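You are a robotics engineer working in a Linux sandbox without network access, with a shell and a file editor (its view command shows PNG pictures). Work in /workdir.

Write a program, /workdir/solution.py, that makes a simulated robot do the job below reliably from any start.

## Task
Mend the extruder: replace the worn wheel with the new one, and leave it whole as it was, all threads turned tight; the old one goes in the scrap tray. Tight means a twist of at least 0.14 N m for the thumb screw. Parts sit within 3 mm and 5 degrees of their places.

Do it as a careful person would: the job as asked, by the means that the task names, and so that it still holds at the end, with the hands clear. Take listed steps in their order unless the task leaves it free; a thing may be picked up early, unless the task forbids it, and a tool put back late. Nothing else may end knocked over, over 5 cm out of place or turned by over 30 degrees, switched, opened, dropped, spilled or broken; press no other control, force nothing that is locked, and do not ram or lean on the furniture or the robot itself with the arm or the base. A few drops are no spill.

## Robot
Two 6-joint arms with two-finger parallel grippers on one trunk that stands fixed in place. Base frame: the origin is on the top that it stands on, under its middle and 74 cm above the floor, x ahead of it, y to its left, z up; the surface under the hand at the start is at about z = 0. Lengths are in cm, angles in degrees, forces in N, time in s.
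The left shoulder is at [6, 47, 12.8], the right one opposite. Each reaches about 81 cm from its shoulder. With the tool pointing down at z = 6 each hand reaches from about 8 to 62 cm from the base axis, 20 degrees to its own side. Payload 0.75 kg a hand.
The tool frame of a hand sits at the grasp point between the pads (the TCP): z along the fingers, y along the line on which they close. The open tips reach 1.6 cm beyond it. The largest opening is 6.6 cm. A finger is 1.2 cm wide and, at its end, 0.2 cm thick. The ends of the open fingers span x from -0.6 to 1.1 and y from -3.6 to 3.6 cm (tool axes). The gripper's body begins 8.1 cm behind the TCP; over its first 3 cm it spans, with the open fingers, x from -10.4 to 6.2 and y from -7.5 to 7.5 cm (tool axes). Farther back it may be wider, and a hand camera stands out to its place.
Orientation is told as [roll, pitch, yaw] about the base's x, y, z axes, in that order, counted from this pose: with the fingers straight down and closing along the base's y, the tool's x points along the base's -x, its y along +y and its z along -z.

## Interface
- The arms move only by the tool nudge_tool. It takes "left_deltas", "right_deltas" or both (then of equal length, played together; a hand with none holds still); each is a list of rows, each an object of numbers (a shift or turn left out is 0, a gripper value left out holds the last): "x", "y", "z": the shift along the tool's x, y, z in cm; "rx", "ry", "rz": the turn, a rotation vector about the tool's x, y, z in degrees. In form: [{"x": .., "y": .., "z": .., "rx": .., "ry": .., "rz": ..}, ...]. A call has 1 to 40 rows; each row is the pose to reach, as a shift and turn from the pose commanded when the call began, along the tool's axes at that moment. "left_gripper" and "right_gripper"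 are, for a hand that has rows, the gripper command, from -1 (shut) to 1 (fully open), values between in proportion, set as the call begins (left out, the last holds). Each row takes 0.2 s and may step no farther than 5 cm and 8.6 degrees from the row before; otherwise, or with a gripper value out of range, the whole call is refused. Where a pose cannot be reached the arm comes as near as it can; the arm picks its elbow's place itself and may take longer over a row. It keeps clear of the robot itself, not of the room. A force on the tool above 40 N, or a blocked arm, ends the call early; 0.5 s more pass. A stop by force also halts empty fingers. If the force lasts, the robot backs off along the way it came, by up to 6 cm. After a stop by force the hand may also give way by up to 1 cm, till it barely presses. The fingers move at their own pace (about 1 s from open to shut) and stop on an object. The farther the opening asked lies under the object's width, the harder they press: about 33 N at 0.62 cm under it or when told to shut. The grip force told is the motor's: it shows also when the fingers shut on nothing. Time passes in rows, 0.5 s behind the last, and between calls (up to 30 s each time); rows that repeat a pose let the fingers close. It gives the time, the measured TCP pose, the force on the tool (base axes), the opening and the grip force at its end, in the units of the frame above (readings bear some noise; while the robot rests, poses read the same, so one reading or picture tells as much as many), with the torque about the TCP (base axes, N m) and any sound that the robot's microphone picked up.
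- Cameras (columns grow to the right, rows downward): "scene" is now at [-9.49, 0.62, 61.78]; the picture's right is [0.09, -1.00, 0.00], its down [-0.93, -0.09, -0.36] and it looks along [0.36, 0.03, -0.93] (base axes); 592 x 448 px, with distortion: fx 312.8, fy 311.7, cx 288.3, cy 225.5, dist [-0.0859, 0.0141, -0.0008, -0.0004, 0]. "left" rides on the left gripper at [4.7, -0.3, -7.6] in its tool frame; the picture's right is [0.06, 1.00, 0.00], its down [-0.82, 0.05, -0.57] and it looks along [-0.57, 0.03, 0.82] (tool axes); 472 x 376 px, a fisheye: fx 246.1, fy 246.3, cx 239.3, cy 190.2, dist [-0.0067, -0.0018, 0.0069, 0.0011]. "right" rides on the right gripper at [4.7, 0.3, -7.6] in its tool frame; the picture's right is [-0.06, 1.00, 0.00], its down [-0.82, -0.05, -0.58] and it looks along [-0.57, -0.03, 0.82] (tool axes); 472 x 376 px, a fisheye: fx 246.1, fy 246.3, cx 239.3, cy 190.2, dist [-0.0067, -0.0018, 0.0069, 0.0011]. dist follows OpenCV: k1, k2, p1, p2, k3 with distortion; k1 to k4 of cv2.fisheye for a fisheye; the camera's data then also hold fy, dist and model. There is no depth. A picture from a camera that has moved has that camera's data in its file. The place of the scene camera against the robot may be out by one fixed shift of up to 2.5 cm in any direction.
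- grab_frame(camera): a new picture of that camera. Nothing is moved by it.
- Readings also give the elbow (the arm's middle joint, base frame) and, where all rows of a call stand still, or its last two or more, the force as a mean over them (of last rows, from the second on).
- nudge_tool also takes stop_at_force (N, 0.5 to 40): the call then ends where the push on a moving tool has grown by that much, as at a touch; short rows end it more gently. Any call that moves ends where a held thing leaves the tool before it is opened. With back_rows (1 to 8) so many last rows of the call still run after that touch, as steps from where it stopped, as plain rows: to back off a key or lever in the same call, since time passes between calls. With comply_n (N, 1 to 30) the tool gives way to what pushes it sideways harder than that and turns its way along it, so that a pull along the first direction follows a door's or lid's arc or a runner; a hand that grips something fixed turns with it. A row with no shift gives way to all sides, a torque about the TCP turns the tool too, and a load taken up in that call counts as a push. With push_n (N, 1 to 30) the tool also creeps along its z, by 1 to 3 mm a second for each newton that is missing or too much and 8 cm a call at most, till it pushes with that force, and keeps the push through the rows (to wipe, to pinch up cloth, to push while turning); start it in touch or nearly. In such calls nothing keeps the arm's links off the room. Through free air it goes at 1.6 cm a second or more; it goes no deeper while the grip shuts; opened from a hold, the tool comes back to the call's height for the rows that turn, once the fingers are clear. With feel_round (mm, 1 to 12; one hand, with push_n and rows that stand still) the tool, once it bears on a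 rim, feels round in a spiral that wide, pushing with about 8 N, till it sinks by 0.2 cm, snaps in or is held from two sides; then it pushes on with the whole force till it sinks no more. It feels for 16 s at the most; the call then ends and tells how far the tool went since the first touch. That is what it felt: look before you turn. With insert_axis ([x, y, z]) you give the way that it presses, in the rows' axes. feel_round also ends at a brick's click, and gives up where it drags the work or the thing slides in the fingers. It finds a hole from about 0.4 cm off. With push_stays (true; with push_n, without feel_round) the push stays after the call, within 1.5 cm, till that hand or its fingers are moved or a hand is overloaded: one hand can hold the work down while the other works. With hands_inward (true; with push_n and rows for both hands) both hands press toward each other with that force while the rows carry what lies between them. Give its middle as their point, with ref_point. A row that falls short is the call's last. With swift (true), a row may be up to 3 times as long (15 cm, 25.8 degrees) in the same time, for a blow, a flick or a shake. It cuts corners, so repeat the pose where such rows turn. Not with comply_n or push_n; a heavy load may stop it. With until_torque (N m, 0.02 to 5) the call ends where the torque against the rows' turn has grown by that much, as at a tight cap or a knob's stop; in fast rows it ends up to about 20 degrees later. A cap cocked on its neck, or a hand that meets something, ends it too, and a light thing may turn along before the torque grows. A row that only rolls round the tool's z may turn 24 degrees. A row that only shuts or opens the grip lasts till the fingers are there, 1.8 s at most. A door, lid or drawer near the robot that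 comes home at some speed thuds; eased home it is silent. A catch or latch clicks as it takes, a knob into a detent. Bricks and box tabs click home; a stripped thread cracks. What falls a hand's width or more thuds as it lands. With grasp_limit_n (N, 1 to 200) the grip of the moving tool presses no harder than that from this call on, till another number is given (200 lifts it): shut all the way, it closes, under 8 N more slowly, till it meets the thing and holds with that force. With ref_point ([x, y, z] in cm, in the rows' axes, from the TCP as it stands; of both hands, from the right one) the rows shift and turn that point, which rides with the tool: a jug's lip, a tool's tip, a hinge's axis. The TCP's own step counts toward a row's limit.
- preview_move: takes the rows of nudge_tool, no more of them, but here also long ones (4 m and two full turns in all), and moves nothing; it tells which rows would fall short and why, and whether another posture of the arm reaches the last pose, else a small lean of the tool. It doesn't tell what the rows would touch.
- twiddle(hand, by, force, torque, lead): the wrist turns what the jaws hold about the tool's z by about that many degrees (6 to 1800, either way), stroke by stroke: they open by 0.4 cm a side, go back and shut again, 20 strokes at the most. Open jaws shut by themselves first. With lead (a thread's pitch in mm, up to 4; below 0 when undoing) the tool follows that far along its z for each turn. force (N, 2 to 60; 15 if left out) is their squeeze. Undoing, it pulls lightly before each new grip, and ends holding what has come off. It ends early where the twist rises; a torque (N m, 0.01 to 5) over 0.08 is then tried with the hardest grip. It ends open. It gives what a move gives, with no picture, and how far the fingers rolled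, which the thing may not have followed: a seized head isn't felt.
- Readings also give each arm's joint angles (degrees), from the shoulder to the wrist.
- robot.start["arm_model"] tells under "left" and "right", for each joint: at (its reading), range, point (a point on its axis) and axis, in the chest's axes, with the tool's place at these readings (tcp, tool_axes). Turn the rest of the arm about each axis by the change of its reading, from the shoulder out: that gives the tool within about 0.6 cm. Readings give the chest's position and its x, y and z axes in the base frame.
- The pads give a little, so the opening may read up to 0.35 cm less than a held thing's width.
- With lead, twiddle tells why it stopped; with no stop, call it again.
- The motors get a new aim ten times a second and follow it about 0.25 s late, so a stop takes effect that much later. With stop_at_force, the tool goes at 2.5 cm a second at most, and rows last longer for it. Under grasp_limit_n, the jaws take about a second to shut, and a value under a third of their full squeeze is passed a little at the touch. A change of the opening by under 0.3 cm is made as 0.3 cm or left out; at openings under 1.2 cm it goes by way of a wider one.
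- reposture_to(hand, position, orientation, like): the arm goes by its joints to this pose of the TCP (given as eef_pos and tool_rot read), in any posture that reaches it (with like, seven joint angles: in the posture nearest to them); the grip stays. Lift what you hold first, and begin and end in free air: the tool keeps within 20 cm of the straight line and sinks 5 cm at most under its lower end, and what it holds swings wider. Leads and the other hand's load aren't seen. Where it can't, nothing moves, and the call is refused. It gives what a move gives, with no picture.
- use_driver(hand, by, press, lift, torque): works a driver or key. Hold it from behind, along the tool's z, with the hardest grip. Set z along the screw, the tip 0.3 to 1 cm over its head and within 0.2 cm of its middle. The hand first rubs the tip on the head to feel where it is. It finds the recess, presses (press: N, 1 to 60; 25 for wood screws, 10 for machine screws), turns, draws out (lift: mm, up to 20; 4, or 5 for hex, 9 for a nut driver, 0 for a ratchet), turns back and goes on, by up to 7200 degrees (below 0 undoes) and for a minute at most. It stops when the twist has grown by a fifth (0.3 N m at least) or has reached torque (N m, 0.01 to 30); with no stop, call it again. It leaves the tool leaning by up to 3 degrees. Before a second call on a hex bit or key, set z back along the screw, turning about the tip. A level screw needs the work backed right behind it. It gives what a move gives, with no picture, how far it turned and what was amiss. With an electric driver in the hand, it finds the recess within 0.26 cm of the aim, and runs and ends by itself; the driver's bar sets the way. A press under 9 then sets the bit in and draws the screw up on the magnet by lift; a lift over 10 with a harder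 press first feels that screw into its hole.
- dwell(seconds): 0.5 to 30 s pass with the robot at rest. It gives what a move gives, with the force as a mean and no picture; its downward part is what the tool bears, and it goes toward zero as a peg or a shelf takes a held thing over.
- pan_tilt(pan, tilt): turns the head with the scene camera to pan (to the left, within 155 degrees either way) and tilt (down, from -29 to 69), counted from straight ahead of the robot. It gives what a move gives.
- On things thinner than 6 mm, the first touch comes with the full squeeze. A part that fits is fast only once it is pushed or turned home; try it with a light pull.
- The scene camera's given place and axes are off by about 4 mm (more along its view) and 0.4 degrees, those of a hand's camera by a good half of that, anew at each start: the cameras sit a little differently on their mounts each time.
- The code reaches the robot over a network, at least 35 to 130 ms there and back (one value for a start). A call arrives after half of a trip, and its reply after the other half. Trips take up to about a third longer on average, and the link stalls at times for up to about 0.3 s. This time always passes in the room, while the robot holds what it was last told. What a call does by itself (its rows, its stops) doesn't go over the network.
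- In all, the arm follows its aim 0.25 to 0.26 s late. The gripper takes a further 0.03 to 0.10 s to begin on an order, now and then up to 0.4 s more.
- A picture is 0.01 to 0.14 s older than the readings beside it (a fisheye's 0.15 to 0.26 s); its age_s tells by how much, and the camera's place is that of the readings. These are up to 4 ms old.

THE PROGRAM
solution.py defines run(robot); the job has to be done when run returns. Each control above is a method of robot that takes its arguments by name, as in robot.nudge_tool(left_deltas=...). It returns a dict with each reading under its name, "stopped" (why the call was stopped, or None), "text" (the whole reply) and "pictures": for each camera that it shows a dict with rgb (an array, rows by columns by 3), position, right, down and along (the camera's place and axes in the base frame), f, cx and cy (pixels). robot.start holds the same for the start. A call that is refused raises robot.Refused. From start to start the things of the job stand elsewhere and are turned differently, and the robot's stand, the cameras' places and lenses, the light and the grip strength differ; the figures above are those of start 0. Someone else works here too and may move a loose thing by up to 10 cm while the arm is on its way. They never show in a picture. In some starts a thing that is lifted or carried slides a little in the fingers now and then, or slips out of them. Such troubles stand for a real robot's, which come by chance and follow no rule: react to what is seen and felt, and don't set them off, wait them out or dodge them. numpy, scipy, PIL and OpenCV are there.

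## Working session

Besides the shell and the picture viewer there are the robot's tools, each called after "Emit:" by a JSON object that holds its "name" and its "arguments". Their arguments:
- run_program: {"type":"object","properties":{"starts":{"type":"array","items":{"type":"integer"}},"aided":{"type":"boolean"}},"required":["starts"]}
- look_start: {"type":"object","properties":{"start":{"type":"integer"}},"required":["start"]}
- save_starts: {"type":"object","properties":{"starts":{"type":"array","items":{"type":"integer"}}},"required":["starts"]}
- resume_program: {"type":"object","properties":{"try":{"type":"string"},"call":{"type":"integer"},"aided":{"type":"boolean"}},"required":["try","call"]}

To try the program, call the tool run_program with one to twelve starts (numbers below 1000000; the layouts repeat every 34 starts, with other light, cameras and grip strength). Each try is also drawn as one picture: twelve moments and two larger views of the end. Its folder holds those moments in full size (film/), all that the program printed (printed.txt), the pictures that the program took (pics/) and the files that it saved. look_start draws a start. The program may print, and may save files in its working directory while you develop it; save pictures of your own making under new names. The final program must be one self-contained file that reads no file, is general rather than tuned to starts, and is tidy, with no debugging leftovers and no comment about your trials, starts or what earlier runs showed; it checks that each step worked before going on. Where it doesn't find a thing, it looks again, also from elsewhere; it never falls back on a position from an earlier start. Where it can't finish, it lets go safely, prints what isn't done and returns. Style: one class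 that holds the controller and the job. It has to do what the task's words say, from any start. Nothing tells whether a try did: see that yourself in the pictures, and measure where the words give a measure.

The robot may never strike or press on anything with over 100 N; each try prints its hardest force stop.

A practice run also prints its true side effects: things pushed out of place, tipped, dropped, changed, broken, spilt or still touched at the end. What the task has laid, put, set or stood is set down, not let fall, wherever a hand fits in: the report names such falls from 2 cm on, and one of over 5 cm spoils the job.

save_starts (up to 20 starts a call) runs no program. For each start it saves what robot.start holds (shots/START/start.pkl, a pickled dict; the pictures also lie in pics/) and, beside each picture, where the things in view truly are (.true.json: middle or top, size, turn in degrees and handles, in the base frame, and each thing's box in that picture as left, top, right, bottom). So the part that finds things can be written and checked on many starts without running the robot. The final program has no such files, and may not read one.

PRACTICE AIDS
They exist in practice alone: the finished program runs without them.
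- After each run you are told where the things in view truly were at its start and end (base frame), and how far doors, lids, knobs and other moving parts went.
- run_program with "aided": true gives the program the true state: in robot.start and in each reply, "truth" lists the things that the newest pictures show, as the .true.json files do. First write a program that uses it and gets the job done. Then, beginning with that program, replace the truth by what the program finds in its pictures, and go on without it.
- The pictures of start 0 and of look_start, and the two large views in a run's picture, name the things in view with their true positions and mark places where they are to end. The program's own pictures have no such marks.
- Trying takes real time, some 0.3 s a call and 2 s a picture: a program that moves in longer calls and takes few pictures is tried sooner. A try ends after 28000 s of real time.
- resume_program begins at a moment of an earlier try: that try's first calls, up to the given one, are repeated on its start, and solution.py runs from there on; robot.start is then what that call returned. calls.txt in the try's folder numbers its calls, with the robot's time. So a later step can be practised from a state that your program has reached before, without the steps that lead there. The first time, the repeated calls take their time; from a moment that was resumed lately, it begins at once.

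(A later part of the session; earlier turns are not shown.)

View /tmp/m.png

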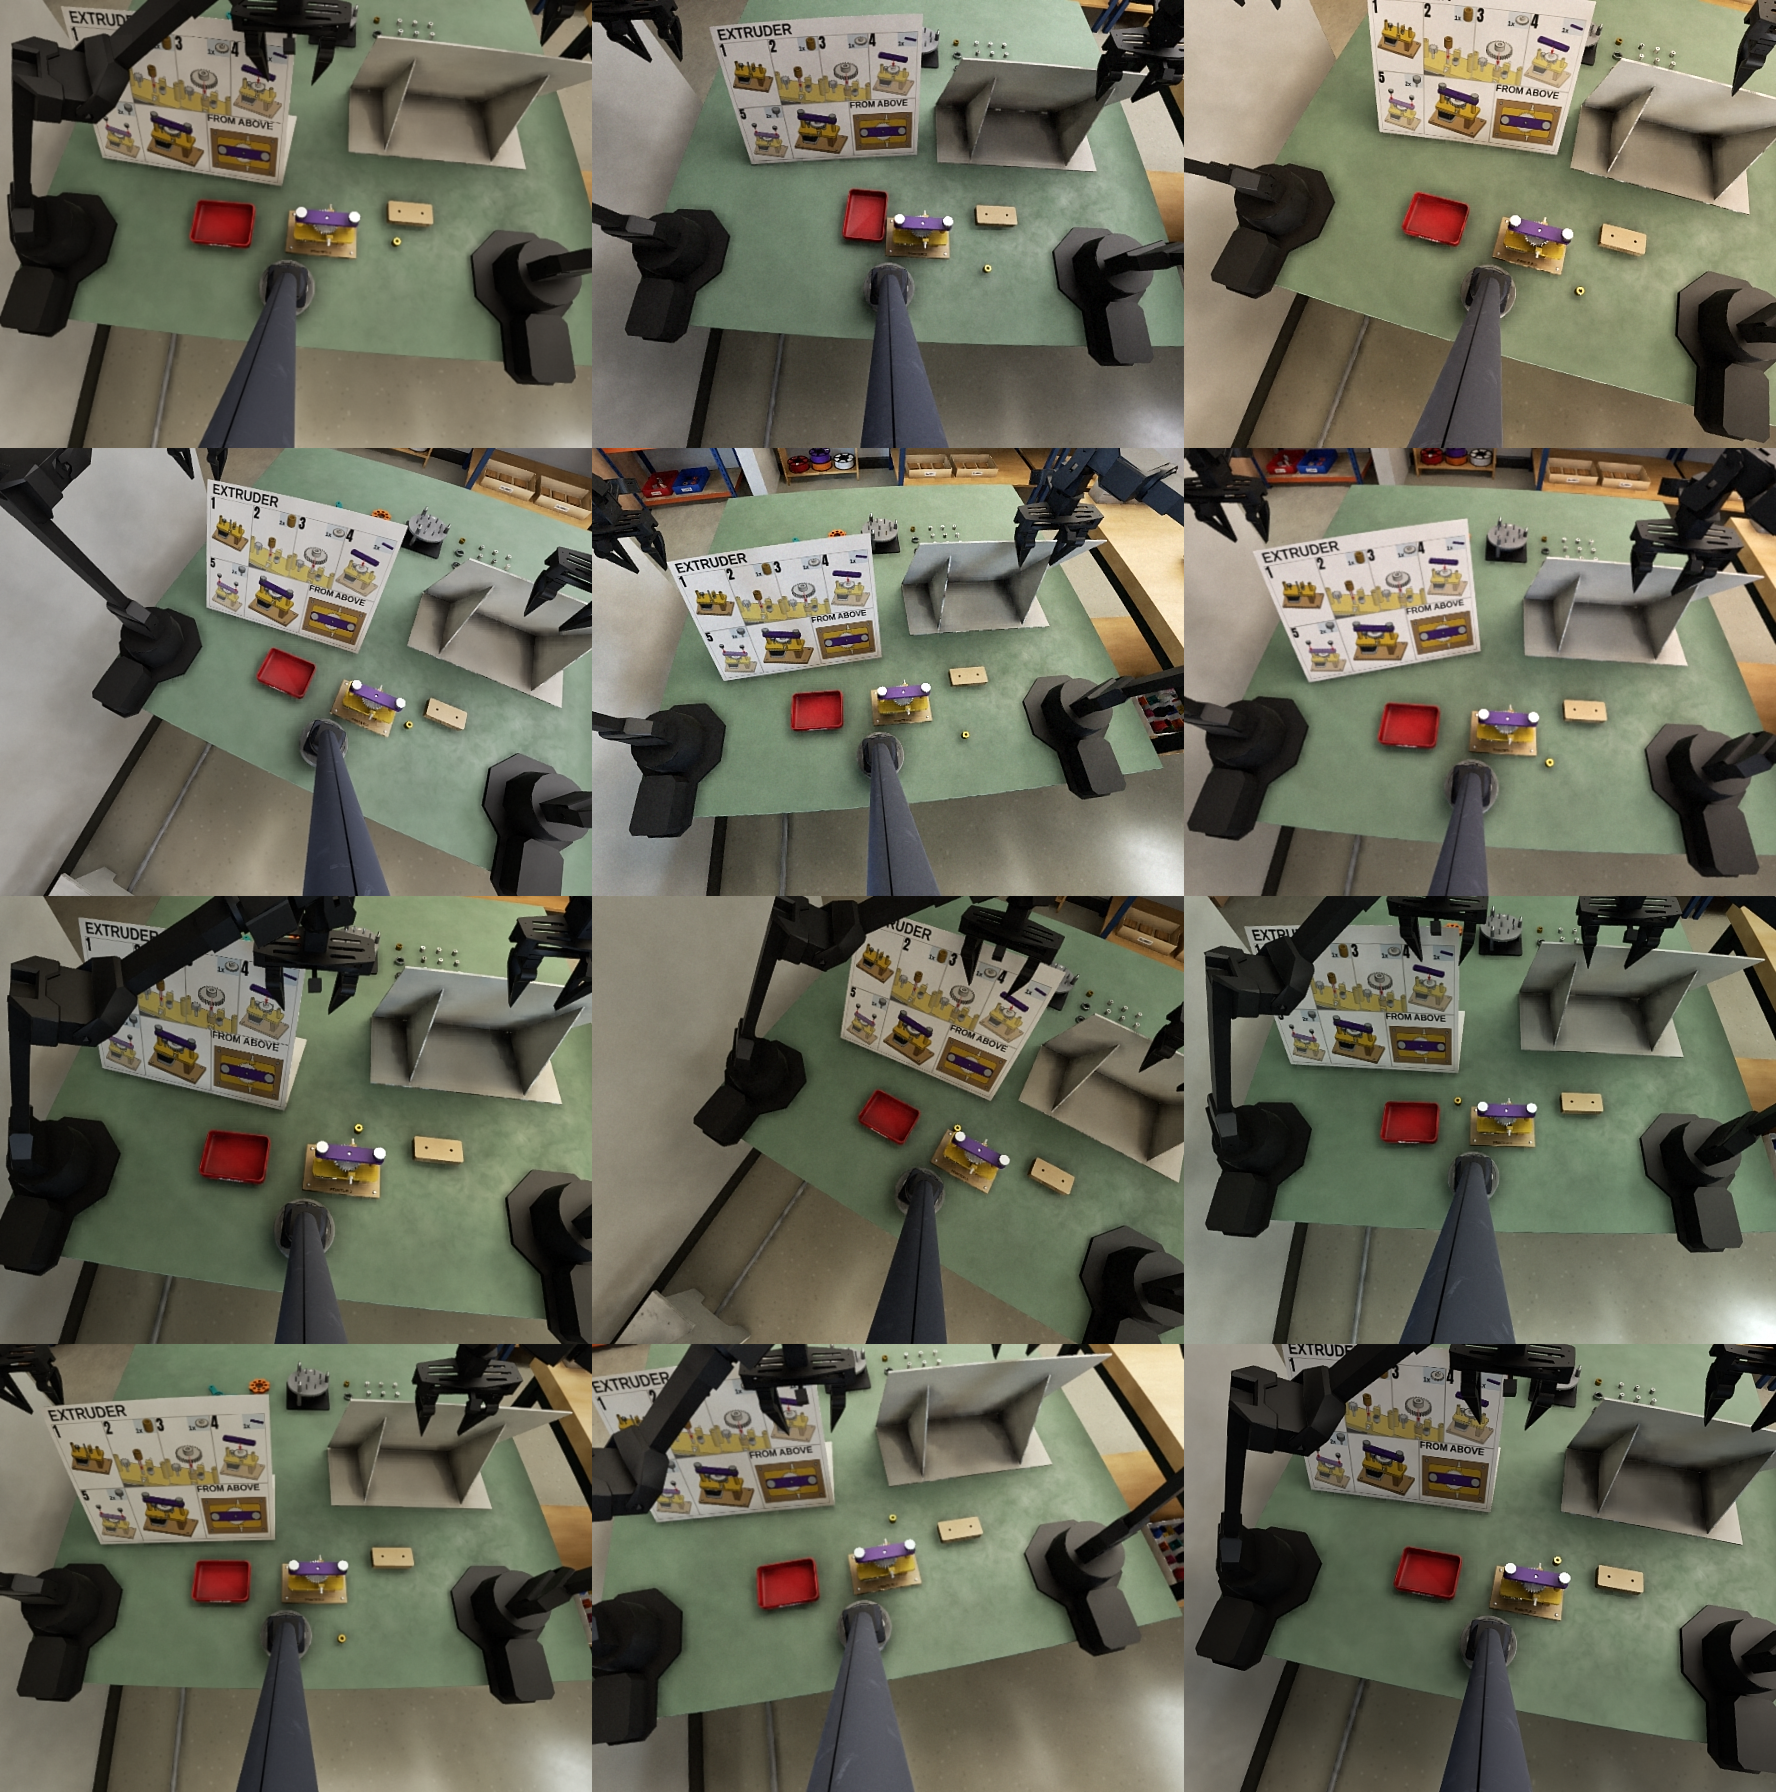

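View /tmp/l.png

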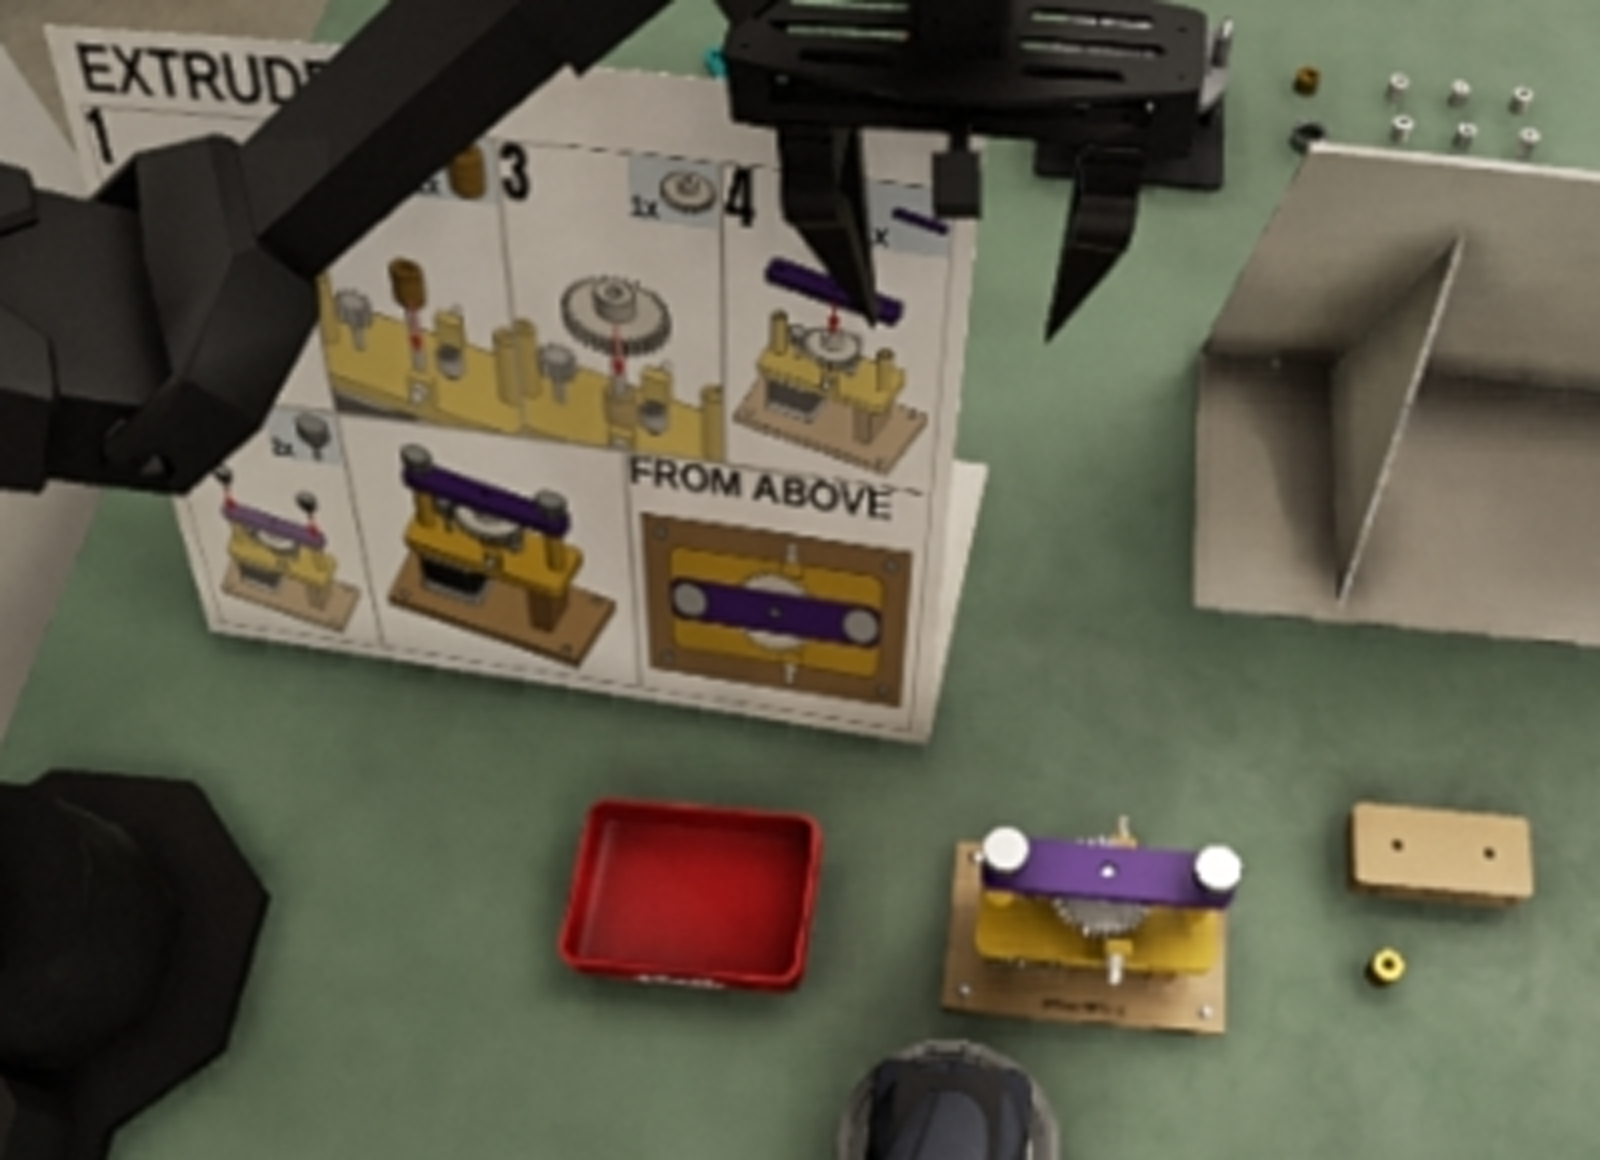

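```bash
cd /workdir; python3 -c "
import json,pickle
for s in range(34):
    t=json.load(open(f'shots/{s}/pics/000_scene.true.json'))['things']
    print(s,[ (x.get('top'),x['size'],x['yaw']) for x in t if x['name']=='scrap'], [(x['centre'],x['yaw']) for x in t if x['name'] in ('thumb screw','reduction gear')])
"
python3 -c "
import cv2,numpy as np
ims=[cv2.imread(f'shots/{s}/pics/000_scene.png') for s in range(34)]
cv2.imwrite('/tmp/m.png',np.vstack([np.hstack(ims[12+i*4:12+i*4+4]) for i in range(5)]))
cv2.imwrite('/tmp/l.png',cv2.resize(ims[9][40:210,30:300],None,fx=6,fy=6,interpolation=cv2.INTER_CUBIC))
"
```

```text
0 [([12.0, 14.0, 0.4], [11.4, 8.4], -90.0)] [([12.0, -6.0, 7.8], -90.0), ([12.0, -1.4, 9.6], -90.0), ([12.0, -10.6, 9.6], -90.0)]
1 [([16.5, 5.8, 0.4], [11.4, 8.4], 177.0)] [([12.0, -6.0, 7.8], -90.0), ([12.0, -1.4, 9.6], -90.0), ([12.0, -10.6, 9.6], -90.0)]
2 [([12.0, 14.0, 0.4], [11.4, 8.4], -90.0)] [([12.0, -6.0, 7.8], -90.0), ([12.0, -1.4, 9.6], -90.0), ([12.0, -10.6, 9.6], -90.0)]
3 [([12.0, 14.0, 0.4], [11.4, 8.4], -90.0)] [([12.0, -6.0, 7.8], -90.0), ([12.0, -1.4, 9.6], -90.0), ([12.0, -10.6, 9.6], -90.0)]
4 [([12.0, 14.0, 0.4], [11.4, 8.4], -90.0)] [([12.0, -6.0, 7.8], -90.0), ([12.0, -1.4, 9.6], -90.0), ([12.0, -10.6, 9.6], -90.0)]
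5 [([12.0, 14.0, 0.4], [11.4, 8.4], -90.0)] [([12.0, -6.0, 7.8], -90.0), ([12.0, -1.4, 9.6], -90.0), ([12.0, -10.6, 9.6], -90.0)]
6 [([12.0, 14.0, 0.4], [11.4, 8.4], -90.0)] [([12.0, -6.0, 7.8], -90.0), ([12.0, -1.4, 9.6], -90.0), ([12.0, -10.6, 9.6], -90.0)]
7 [([12.0, 14.0, 0.4], [11.4, 8.4], -90.0)] [([12.0, -6.0, 7.8], -90.0), ([12.0, -1.4, 9.6], -90.0), ([12.0, -10.6, 9.6], -90.0)]
8 [([12.0, 14.0, 0.4], [11.4, 8.4], -90.0)] [([12.0, -6.0, 7.8], -90.0), ([12.0, -1.4, 9.6], -90.0), ([12.0, -10.6, 9.6], -90.0)]
9 [([12.0, 14.0, 0.4], [11.4, 8.4], -90.0)] [([12.0, -6.0, 7.8], -90.0), ([12.0, -1.4, 9.6], -90.0), ([12.0, -10.6, 9.6], -90.0)]
10 [([12.0, 14.0, 0.4], [11.4, 8.4], -90.0)] [([12.0, -6.0, 7.8], -90.0), ([12.0, -1.4, 9.6], -90.0), ([12.0, -10.6, 9.6], -90.0)]
11 [([12.0, 14.0, 0.4], [11.4, 8.4], -90.0)] [([12.0, -6.0, 7.8], -90.0), ([12.0, -1.4, 9.6], -90.0), ([12.0, -10.6, 9.6], -90.0)]
12 [([12.0, 14.0, 0.4], [11.4, 8.4], -90.0)] [([12.0, -6.0, 7.8], -90.0), ([12.0, -1.4, 9.6], -90.0), ([12.0, -10.6, 9.6], -90.0)]
13 [([12.0, 14.0, 0.4], [11.4, 8.4], -90.0)] [([12.0, -6.0, 7.8], -90.0), ([12.0, -1.4, 9.6], -90.0), ([12.0, -10.6, 9.6], -90.0)]
14 [([12.0, 14.0, 0.4], [11.4, 8.4], -90.0)] [([12.0, -6.0, 7.8], -90.0), ([12.0, -1.4, 9.6], -90.0), ([12.0, -10.6, 9.6], -90.0)]
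15 [([12.0, 14.0, 0.4], [11.4, 8.4], -90.0)] [([12.0, -6.0, 7.8], -90.0), ([12.0, -1.4, 9.6], -90.0), ([12.0, -10.6, 9.6], -90.0)]
16 [([12.0, 14.0, 0.4], [11.4, 8.4], -90.0)] [([12.0, -6.0, 7.8], -90.0), ([12.0, -1.4, 9.6], -90.0), ([12.0, -10.6, 9.6], -90.0)]
17 [([12.0, 14.0, 0.4], [11.4, 8.4], -90.0)] [([12.0, -6.0, 7.8], -90.0), ([12.0, -1.4, 9.6], -90.0), ([12.0, -10.6, 9.6], -90.0)]
18 [([12.0, 14.0, 0.4], [11.4, 8.4], -90.0)] [([12.0, -6.0, 7.8], -90.0), ([12.0, -1.4, 9.6], -90.0), ([12.0, -10.6, 9.6], -90.0)]
19 [([12.0, 14.0, 0.4], [11.4, 8.4], -90.0)] [([12.0, -6.0, 7.8], -90.0), ([12.0, -1.4, 9.6], -90.0), ([12.0, -10.6, 9.6], -90.0)]
20 [([12.0, 14.0, 0.4], [11.4, 8.4], -90.0)] [([12.0, -6.0, 7.8], -90.0), ([12.0, -1.4, 9.6], -90.0), ([12.0, -10.6, 9.6], -90.0)]
21 [([12.0, 14.0, 0.4], [11.4, 8.4], -90.0)] [([12.0, -6.0, 7.8], -90.0), ([12.0, -1.4, 9.6], -90.0), ([12.0, -10.6, 9.6], -90.0)]
22 [([12.0, 14.0, 0.4], [11.4, 8.4], -90.0)] [([12.0, -6.0, 7.8], -90.0), ([12.0, -1.4, 9.6], -90.0), ([12.0, -10.6, 9.6], -90.0)]
23 [([12.0, 14.0, 0.4], [11.4, 8.4], -90.0)] [([12.0, -6.0, 7.8], -90.0), ([12.0, -1.4, 9.6], -90.0), ([12.0, -10.6, 9.6], -90.0)]
24 [([12.0, 14.0, 0.4], [11.4, 8.4], -90.0)] [([12.0, -6.0, 7.8], -90.0), ([12.0, -1.4, 9.6], -90.0), ([12.0, -10.6, 9.6], -90.0)]
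25 [([12.0, 14.0, 0.4], [11.4, 8.4], -90.0)] [([12.0, -6.0, 7.8], -90.0), ([12.0, -1.4, 9.6], -90.0), ([12.0, -10.6, 9.6], -90.0)]
26 [([12.0, 14.0, 0.4], [11.4, 8.4], -90.0)] [([12.0, -6.0, 7.8], -90.0), ([12.0, -1.4, 9.6], -90.0), ([12.0, -10.6, 9.6], -90.0)]
27 [([12.0, 14.0, 0.4], [11.4, 8.4], -90.0)] [([12.0, -6.0, 7.8], -90.0), ([12.0, -1.4, 9.6], -90.0), ([12.0, -10.6, 9.6], -90.0)]
28 [([12.0, 14.0, 0.4], [11.4, 8.4], -90.0)] [([12.0, -6.0, 7.8], -90.0), ([12.0, -1.4, 9.6], -90.0), ([12.0, -10.6, 9.6], -90.0)]
29 [([12.0, 14.0, 0.4], [11.4, 8.4], -90.0)] [([12.0, -6.0, 7.8], -90.0), ([12.0, -1.4, 9.6], -90.0), ([12.0, -10.6, 9.6], -90.0)]
30 [([12.0, 14.0, 0.4], [11.4, 8.4], -90.0)] [([12.0, -6.0, 7.8], -90.0), ([12.0, -1.4, 9.6], -90.0), ([12.0, -10.6, 9.6], -90.0)]
31 [([15.6, 7.7, 0.4], [11.4, 8.4], -107.0)] [([12.0, -6.0, 7.8], -90.0), ([12.0, -1.4, 9.6], -90.0), ([12.0, -10.6, 9.6], -90.0)]
32 [([12.0, 14.0, 0.4], [11.4, 8.4], -90.0)] [([12.0, -6.0, 7.8], -90.0), ([12.0, -1.4, 9.6], -90.0), ([12.0, -10.6, 9.6], -90.0)]
33 [([12.0, 14.0, 0.4], [11.4, 8.4], -90.0)] [([12.0, -6.0, 7.8], -90.0), ([12.0, -1.4, 9.6], -90.0), ([12.0, -10.6, 9.6], -90.0)]
```

View /tmp/m.png

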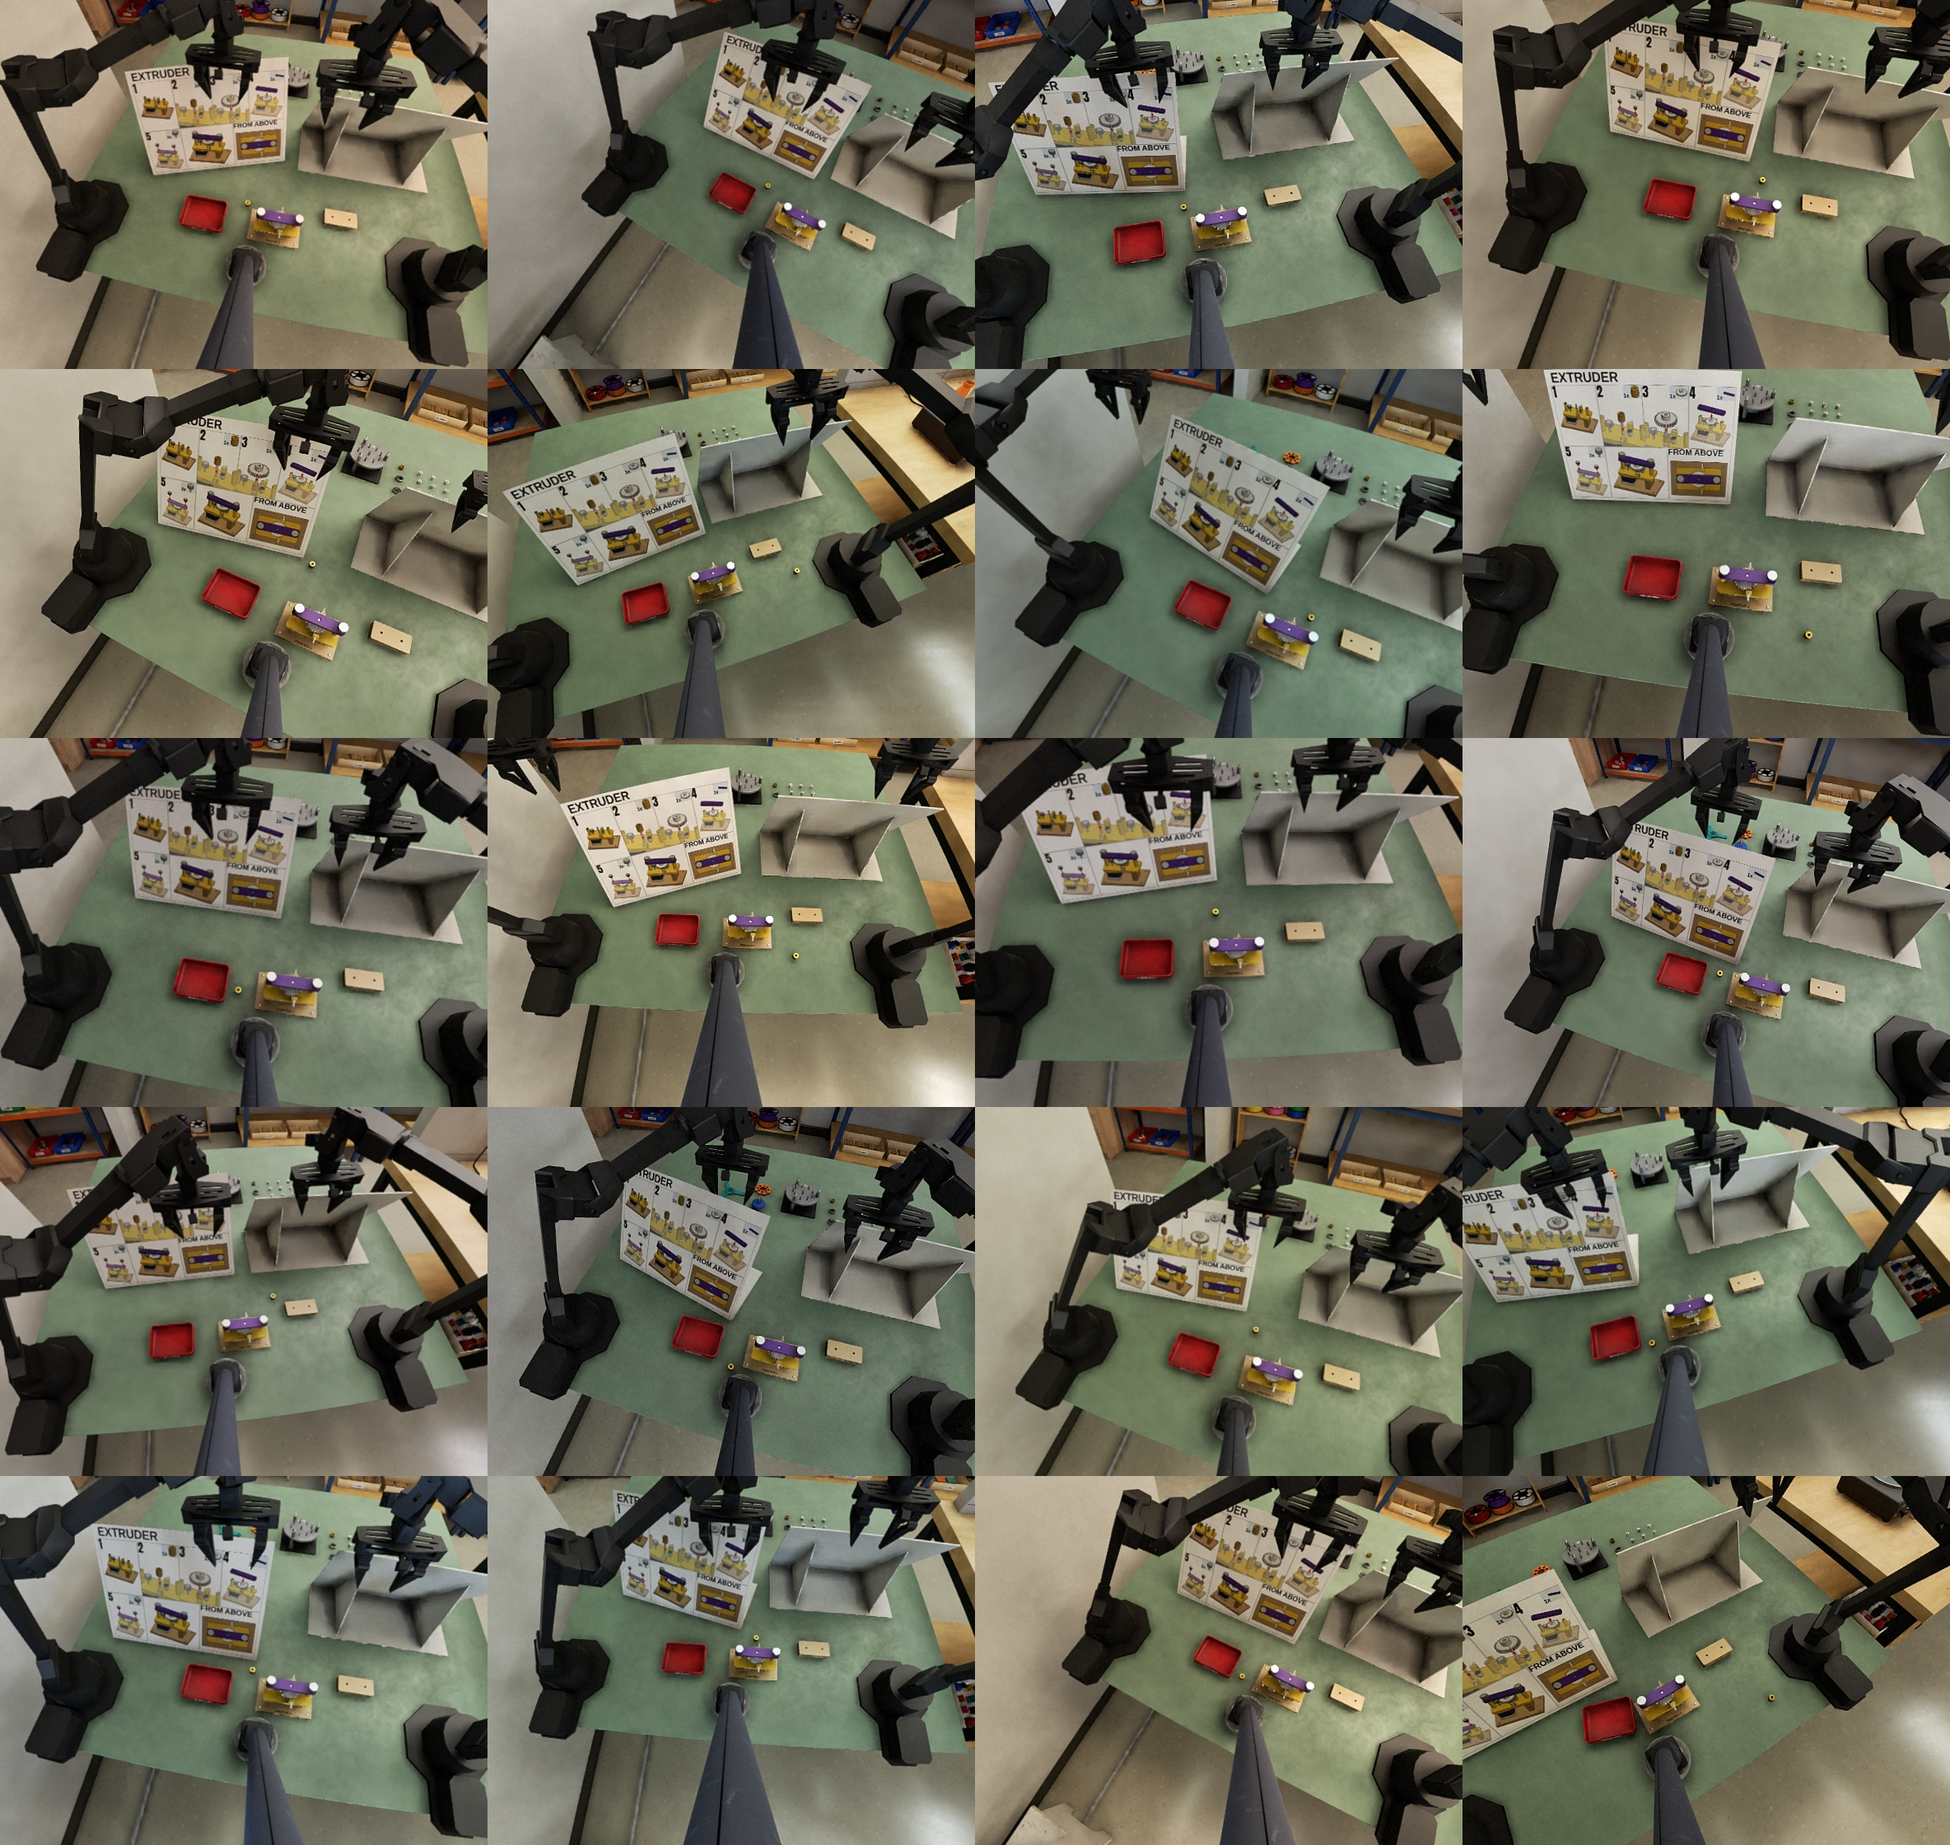

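Emit:
{"name": "look_start", "arguments": {"start": 1}}

```text
t: 0.0
left_eef_pos: [39.62, 46.92, 24.87]
left_tool_rot: [0.1, 0.6, 0.0]
left_contact_force: [-0.1, 0.3, -0.6]
left_torque: [0.02, 0.01, 0.02]
left_gripper_width: 6.61
left_grasp_force: 0.1
left_joint angles: [0.1, -4.0, 0.0, 90.7, -0.1, 93.9, 0.1]
left_elbow: [9.9, 46.99, 43.1]
right_eef_pos: [32.46, -39.43, 25.34]
right_tool_rot: [0.1, 0.4, 0.1]
right_contact_force: [0.2, 0.5, 0.6]
right_torque: [0.04, 0.01, 0.02]
right_gripper_width: 6.61
right_grasp_force: 0.1
right_joint angles: [15.8, -15.5, 0.0, 101.7, 0.2, 94.2, 15.7]
right_elbow: [3.81, -47.6, 43.31]
chest position: [-0.0, 0.02, 12.8]
chest axes: [[1.0, -0.0004, 0.0], [0.0004, 1.0, 0.0], [0.0, 0.0, 1.0]]
head pan, tilt: [2.3, 68.8]
pictures: runs/003_start1/pics/000_scene.png, runs/003_start1/pics/000_right.png, runs/003_start1/pics/000_left.png
```

```bash
mkdir -p /workdir/dev; cd /workdir; cat > solution.py <<'EOF'
import numpy as np, pickle, os
from scipy.spatial.transform import Rotation as Rot
R0=np.diag([-1.,1,-1])
def rmat(rpy): return Rot.from_euler('xyz',rpy,degrees=True).as_matrix()@R0
LOG=[]
class A:
    def __init__(s,robot):
        s.r=robot; s.last=robot.start
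        s.cmd={h:(np.array(s.last[h+'_eef_pos'],float),rmat(s.last[h+'_tool_rot'])) for h in('left','right')}
    def rows(s,h,p,R,step=3.,rs=7.):
        p0,Ra=s.cmd[h]
        d=Ra.T@(np.array(p)-p0); rv=Rot.from_matrix(Ra.T@R).as_rotvec(degrees=True)
        n=int(max(1,np.ceil(np.linalg.norm(d)/step),np.ceil(np.linalg.norm(rv)/rs)))
        return [dict(zip(('x','y','z','rx','ry','rz'),map(float,np.r_[d,rv]*(i+1)/n))) for i in range(n)]
    def go(s,h,p,rpy,**k):
        R=rmat(rpy); rows=s.rows(h,p,R)
        rows+= [rows[-1]]*2
        o=s.r.nudge_tool(**{h+'_deltas':rows},**k); s.cmd[h]=(np.array(p,float),R); s.last=o
        print('GO',h,p,rpy,'->',o[h+'_eef_pos'],o[h+'_tool_rot'],o[h+'_contact_force'],o[h+'_joint angles'],o['stopped'],list(o['pictures']))
        return o
    def pic(s,c):
        o=s.r.grab_frame(camera=c); LOG.append(o); return o
def run(robot):
    print(os.getcwd(), os.listdir('.'), os.path.exists('/workdir/dev'))
    print([m for m in dir(robot) if not m.startswith('_')])
    a=A(robot)
    o=a.go('right',[25,-30,32],[0,0,0]); print(o['text']); print(o.keys())
    o=robot.preview_move(right_deltas=a.rows('right',[12,-6,20],rmat([0,0,0]))); print(o)
    a.go('right',[16,-15,28],[0,0,0])
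    for yaw in (0,45,90,135,180):
        a.go('right',[13,-8,20],[0,0,yaw]); o=a.pic('right')
    print(o['text'],o.keys())
    a.go('right',[12,-6,14],[0,0,90]); a.pic('right')
    a.go('right',[12,-6,14],[0,0,0]); a.pic('right'); a.pic('scene')
    a.go('right',[12,-6,14],[0,0,0],right_gripper=-1.); a.pic('right')
    a.go('right',[12,-13,14],[0,0,90],right_gripper=1.); a.pic('right')
    a.go('right',[12,-14,14],[30,0,0],right_gripper=1.); a.pic('right')
    pickle.dump(LOG,open('log.pkl','wb'))
EOF
```

```text
(no output)
```

Emit:
{"name": "run_program", "arguments": {"starts": [1], "aided": true}}

```text
start 1: the program ran to its end; ended at 33 s after 24 calls; force stops 0; side effects: none; picture: runs/004_start1/film.png
truly, at the start (base frame, cm): new wheel middle [5.5, -21.0, 0.8], turned 63.0 degrees; reduction gear middle [12.0, -6.0, 7.8], turned -90.0 degrees; extruder bridge middle [12.0, -6.0, 9.1], turned -90.0 degrees; thumb screw middle [12.0, -1.4, 9.6], turned -90.0 degrees; thumb screw middle [12.0, -10.6, 9.6], turned -90.0 degrees; scrap top [16.5, 5.8, 0.4], turned 177.0 degrees; leaflet middle [42.1, -32.0, 13.3], turned 90.0 degrees; screw block middle [18.0, -24.0, 0.9], turned -90.0 degrees; leaflet middle [41.5, 16.1, 13.3], turned -84.0 degrees
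truly, at the end (base frame, cm): new wheel middle [5.5, -21.0, 0.8], turned 63.0 degrees; reduction gear middle [12.0, -6.0, 7.8], turned -90.0 degrees; extruder bridge middle [12.0, -6.0, 9.1], turned -90.0 degrees; thumb screw middle [12.0, -1.4, 9.6], turned -90.0 degrees; thumb screw middle [12.0, -10.6, 9.6], turned -90.0 degrees; scrap top [16.5, 5.8, 0.4], turned 177.0 degrees; screw block middle [18.0, -24.0, 0.9], turned -90.0 degrees; scrap tray middle [16.5, 5.8, 1.3], turned 177.0 degrees; leaflet middle [41.5, 16.1, 13.3], turned -84.0 degrees; leaflet middle [42.1, -32.0, 13.3], turned 90.0 degrees
 [12.0, -6.0, 9.1], 'size': [11.2, 2.4, 0.8], 'yaw': -90.0, 'tilt': 0, 'foot_top_z': [8.7, 9.5]}, {'name': 'thumb screw', 'centre': [12.0, -1.4, 9.6], 'size': [2.0, 2.0, 2.6], 'yaw': -90.0, 'tilt': 0, 'foot_top_z': [8.3, 10.9]}, {'name': 'thumb screw', 'centre': [12.0, -10.6, 9.6], 'size': [2.0, 2.0, 2.6], 'yaw': -90.0, 'tilt': 0, 'foot_top_z': [8.3, 10.9]}, {'name': 'scrap', 'top': [16.5, 5.8, 0.4], 'size': [11.4, 8.4], 'yaw': 177.0}, {'name': 'leaflet', 'centre': [42.1, -32.0, 13.3], 'size': [42.0, 19.3, 26.5], 'yaw': 90.0, 'tilt': 0, 'foot_top_z': [0.0, 26.5]}, {'name': 'screw block', 'centre': [18.0, -24.0, 0.9], 'size': [9.2, 4.4, 1.8], 'yaw': -90.0, 'tilt': 0, 'foot_top_z': [0.0, 1.8]}, {'name': 'leaflet', 'centre': [41.5, 16.1, 13.3], 'size': [42.0, 19.3, 26.5], 'yaw': -84.0, 'tilt': 0, 'foot_top_z': [0.0, 26.5]}], 'pictures': {}}
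GO right [16, -15, 28] [0, 0, 0] -> [15.93, -15.17, 27.67] [-0.6, -0.4, 0.1] [-1.7, -3.0, -2.3] [73.0, -4.0, 0.0, 85.4, -0.5, 99.1, 72.8] None []
GO right [13, -8, 20] [0, 0, 0] -> [13.14, -8.24, 20.1] [-0.2, -0.6, 0.0] [-0.3, -0.3, 1.1] [79.9, 6.8, 0.0, 86.6, -0.6, 86.6, 79.8] None []
GO right [13, -8, 20] [0, 0, 45] -> [13.08, -8.16, 19.78] [-0.8, 0.0, 44.8] [-1.0, -3.3, -0.6] [80.0, 7.3, 0.0, 86.6, -0.6, 86.5, 35.2] None []
GO right [13, -8, 20] [0, 0, 90] -> [13.07, -8.14, 19.76] [-0.5, 0.7, 89.9] [-0.8, -1.4, -0.2] [80.0, 7.5, 0.0, 86.4, -0.6, 86.7, -9.9] None []
GO right [13, -8, 20] [0, 0, 135] -> [13.07, -8.11, 19.76] [0.1, 0.8, 134.9] [-0.1, 0.0, -0.2] [80.0, 7.5, 0.0, 86.4, -0.6, 86.7, -54.9] None []
GO right [13, -8, 20] [0, 0, 180] -> [13.09, -8.05, 19.74] [0.6, 0.6, 179.7] [-0.7, -0.7, 0.9] [80.1, 7.5, 0.0, 86.4, -0.7, 86.6, -99.7] None []
taken dict_keys(['stopped', 'text', 'taken', 'truth', 'pictures'])
GO right [12, -6, 14] [0, 0, 90] -> [12.21, -6.0, 14.12] [-0.8, -0.1, 90.1] [-0.5, 0.5, 1.9] [81.8, 12.2, 0.0, 90.9, -0.8, 76.8, -8.2] None []
GO right [12, -6, 14] [0, 0, 0] -> [12.16, -6.08, 13.93] [-0.2, -0.7, 0.1] [0.8, -0.4, 2.0] [81.8, 12.4, 0.0, 91.0, -0.7, 76.8, 81.8] None []
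GO right [12, -6, 14] [0, 0, 0] -> [12.14, -6.08, 13.89] [-0.3, -0.6, 0.1] [-0.3, -0.4, 0.5] [81.8, 12.4, 0.0, 91.0, -0.6, 76.8, 81.8] None []
GO right [12, -13, 14] [0, 0, 90] -> [12.0, -12.9, 13.02] [-0.5, 1.5, 89.8] [-0.2, 4.0, -0.7] [80.4, 1.5, 0.0, 107.3, -0.8, 72.7, -9.2] None []
GO right [12, -14, 14] [30, 0, 0] -> [12.17, -14.02, 13.34] [28.6, -0.3, 0.1] [1.2, 3.9, 0.5] [75.4, -17.1, 0.0, 131.4, 10.9, 38.4, 68.2] None []
```

```bash
cd /workdir/runs/004_start1; ls . pics; cat calls.txt; cut -c1-900 printed.txt | head -60
```

```text
.:
calls.txt
film
film.png
log.pkl
pics
printed.txt
solution.py

pics:
000_left.json
000_left.png
000_right.json
000_right.png
000_scene.json
000_scene.png
006_right.json
006_right.png
008_right.json
008_right.png
011_right.json
011_right.png
013_right.json
013_right.png
016_right.json
016_right.png
018_right.json
018_right.png
021_right.json
021_right.png
022_scene.json
022_scene.png
024_right.json
024_right.png
027_right.json
027_right.png
029_right.json
029_right.png
1 2.0 s nudge_tool
2 2.1 s preview_move
3 4.3 s nudge_tool
4 6.1 s nudge_tool
5 6.2 s grab_frame
6 8.6 s nudge_tool
7 8.7 s grab_frame
8 11.1 s nudge_tool
9 11.2 s grab_frame
10 13.6 s nudge_tool
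11 13.7 s grab_frame
12 16.1 s nudge_tool
13 16.2 s grab_frame
14 19.8 s nudge_tool
15 19.9 s grab_frame
16 23.5 s nudge_tool
17 23.6 s grab_frame
18 23.7 s grab_frame
19 25.7 s nudge_tool
20 25.8 s grab_frame
21 29.4 s nudge_tool
22 29.5 s grab_frame
23 33.3 s nudge_tool
24 33.4 s grab_frame
/workdir/runs/004_start1 ['.link', 'solution.py', 'printed.txt', 'pics'] True
['Refused', 'start']
GO right [25, -30, 32] [0, 0, 0] -> [24.96, -29.97, 31.63] [-0.4, 0.1, 0.1] [-1.0, -1.0, -2.7] [42.1, -17.2, 0.0, 91.0, -0.2, 106.6, 41.9] None []
t: 2.0
left_eef_pos: [39.61, 46.93, 24.86]
left_tool_rot: [0.1, 0.6, 0.0]
left_contact_force: [-0.1, 0.6, 0.5]
left_mean force: [0.37, 0.55, 0.36]
left_torque: [-0.03, 0.02, 0.01]
left_gripper_width: 6.61
left_grasp_force: 0.0
left_joint angles: [0.1, -4.0, 0.0, 90.7, -0.1, 93.9, 0.1]
left_elbow: [9.9, 46.99, 43.1]
right_eef_pos: [24.96, -29.97, 31.63]
right_tool_rot: [-0.4, 0.1, 0.1]
right_contact_force: [-1.0, -1.0, -2.7]
right_mean force: [-1.19, -0.66, -2.43]
right_torque: [0.09, -0.01, 0.03]
right_gripper_width: 6.61
right_grasp_force: 0.0
right_joint angles: [42.1, -17.2, 0.0, 91.0, -0.2, 106.6, 41.9]
right_elbow: [3.61, -49.11, 43.21]
right joints allow a turn about the tool's z of: [130.0, -210.0]
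chest position: [-0.0, 0.02, 12.8]
chest axes: [[1.0, 0.0, 0.0], [0.0, 1.0, 0.0], [0.0, 0.0, 1.0]]
head pan, tilt: [2.3, 68.8]
dict_keys(['stopped', 'text', 't', 'left_eef_pos', 'left_tool_rot', 'left_contact_force', 'left_mean force', 'left_torque', 'left_gripper_width', 'left_grasp_force', 'left_joint angles', 'left_elbow', 'right_eef_pos', 'right_tool_rot', 'right_contact_force', 'right_mean force', 'right_torque', 'right_gripper_width', 'right_grasp_force', 'right_joint angles', 'right_elbow', "right joints allow a turn about the tool's z of", 'chest position', 'chest axes', 'head pan, tilt', 'truth', 'pictures'])
{'stopped': None, 'text': 'every row is in reach', 'every row is in reach': '', 'truth': [{'name': 'new wheel', 'centre': [5.5, -21.0, 0.8], 'size': [1.5, 1.4, 1.6], 'yaw': 63.0, 'tilt': 0, 'foot_top_z': [0.0, 1.6]}, {'name': 'reduction gear', 'centre': [12.0, -6.0, 7.8], 'size': [4.8, 4.8, 1.6], 'yaw': -90.0, 'tilt': 0, 'foot_top_z': [7.0, 8.6]}, {'name': 'extruder bridge', 'centre': [12.0, -6.0, 9.1], 'size': [11.2, 2.4, 0.8], 'yaw': -90.0, 'tilt': 0, 'foot_top_z': [8.7, 9.5]}, {'name': 'thumb screw', 'centre': [12.0, -1.4, 9.6], 'size': [2.0, 2.0, 2.6], 'yaw': -90.0, 'tilt': 0, 'foot_top_z': [8.3, 10.9]}, {'name': 'thumb screw', 'centre': [12.0, -10.6, 9.6], 'size': [2.0, 2.0, 2.6], 'yaw': -90.0, 'tilt': 0, 'foot_top_z': [8.3, 10.9]}, {'name': 'scrap', 'top': [16.5, 5.8, 0.4], 'size': [11.4, 8.4], 'yaw': 177.0}, {'name': 'leaflet', 'centre': [42.1, -32.0, 13.3], 'size': [42.0, 19.3, 2
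GO right [16, -15, 28] [0, 0, 0] -> [15.93, -15.17, 27.67] [-0.6, -0.4, 0.1] [-1.7, -3.0, -2.3] [73.0, -4.0, 0.0, 85.4, -0.5, 99.1, 72.8] None []
GO right [13, -8, 20] [0, 0, 0] -> [13.14, -8.24, 20.1] [-0.2, -0.6, 0.0] [-0.3, -0.3, 1.1] [79.9, 6.8, 0.0, 86.6, -0.6, 86.6, 79.8] None []
GO right [13, -8, 20] [0, 0, 45] -> [13.08, -8.16, 19.78] [-0.8, 0.0, 44.8] [-1.0, -3.3, -0.6] [80.0, 7.3, 0.0, 86.6, -0.6, 86.5, 35.2] None []
GO right [13, -8, 20] [0, 0, 90] -> [13.07, -8.14, 19.76] [-0.5, 0.7, 89.9] [-0.8, -1.4, -0.2] [80.0, 7.5, 0.0, 86.4, -0.6, 86.7, -9.9] None []
GO right [13, -8, 20] [0, 0, 135] -> [13.07, -8.11, 19.76] [0.1, 0.8, 134.9] [-0.1, 0.0, -0.2] [80.0, 7.5, 0.0, 86.4, -0.6, 86.7, -54.9] None []
GO right [13, -8, 20] [0, 0, 180] -> [13.09, -8.05, 19.74] [0.6, 0.6, 179.7] [-0.7, -0.7, 0.9] [80.1, 7.5, 0.0, 86.4, -0.7, 86.6, -99.7] None []
taken dict_keys(['stopped', 'text', 'taken', 'truth', 'pictures'])
GO right [12, -6, 14] [0, 0, 90] -> [12.21, -6.0, 14.12] [-0.8, -0.1, 90.1] [-0.5, 0.5, 1.9] [81.8, 12.2, 0.0, 90.9, -0.8, 76.8, -8.2] None []
GO right [12, -6, 14] [0, 0, 0] -> [12.16, -6.08, 13.93] [-0.2, -0.7, 0.1] [0.8, -0.4, 2.0] [81.8, 12.4, 0.0, 91.0, -0.7, 76.8, 81.8] None []
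GO right [12, -6, 14] [0, 0, 0] -> [12.14, -6.08, 13.89] [-0.3, -0.6, 0.1] [-0.3, -0.4, 0.5] [81.8, 12.4, 0.0, 91.0, -0.6, 76.8, 81.8] None []
GO right [12, -13, 14] [0, 0, 90] -> [12.0, -12.9, 13.02] [-0.5, 1.5, 89.8] [-0.2, 4.0, -0.7] [80.4, 1.5, 0.0, 107.3, -0.8, 72.7, -9.2] None []
GO right [12, -14, 14] [30, 0, 0] -> [12.17, -14.02, 13.34] [28.6, -0.3, 0.1] [1.2, 3.9, 0.5] [75.4, -17.1, 0.0, 131.4, 10.9, 38.4, 68.2] None []
```

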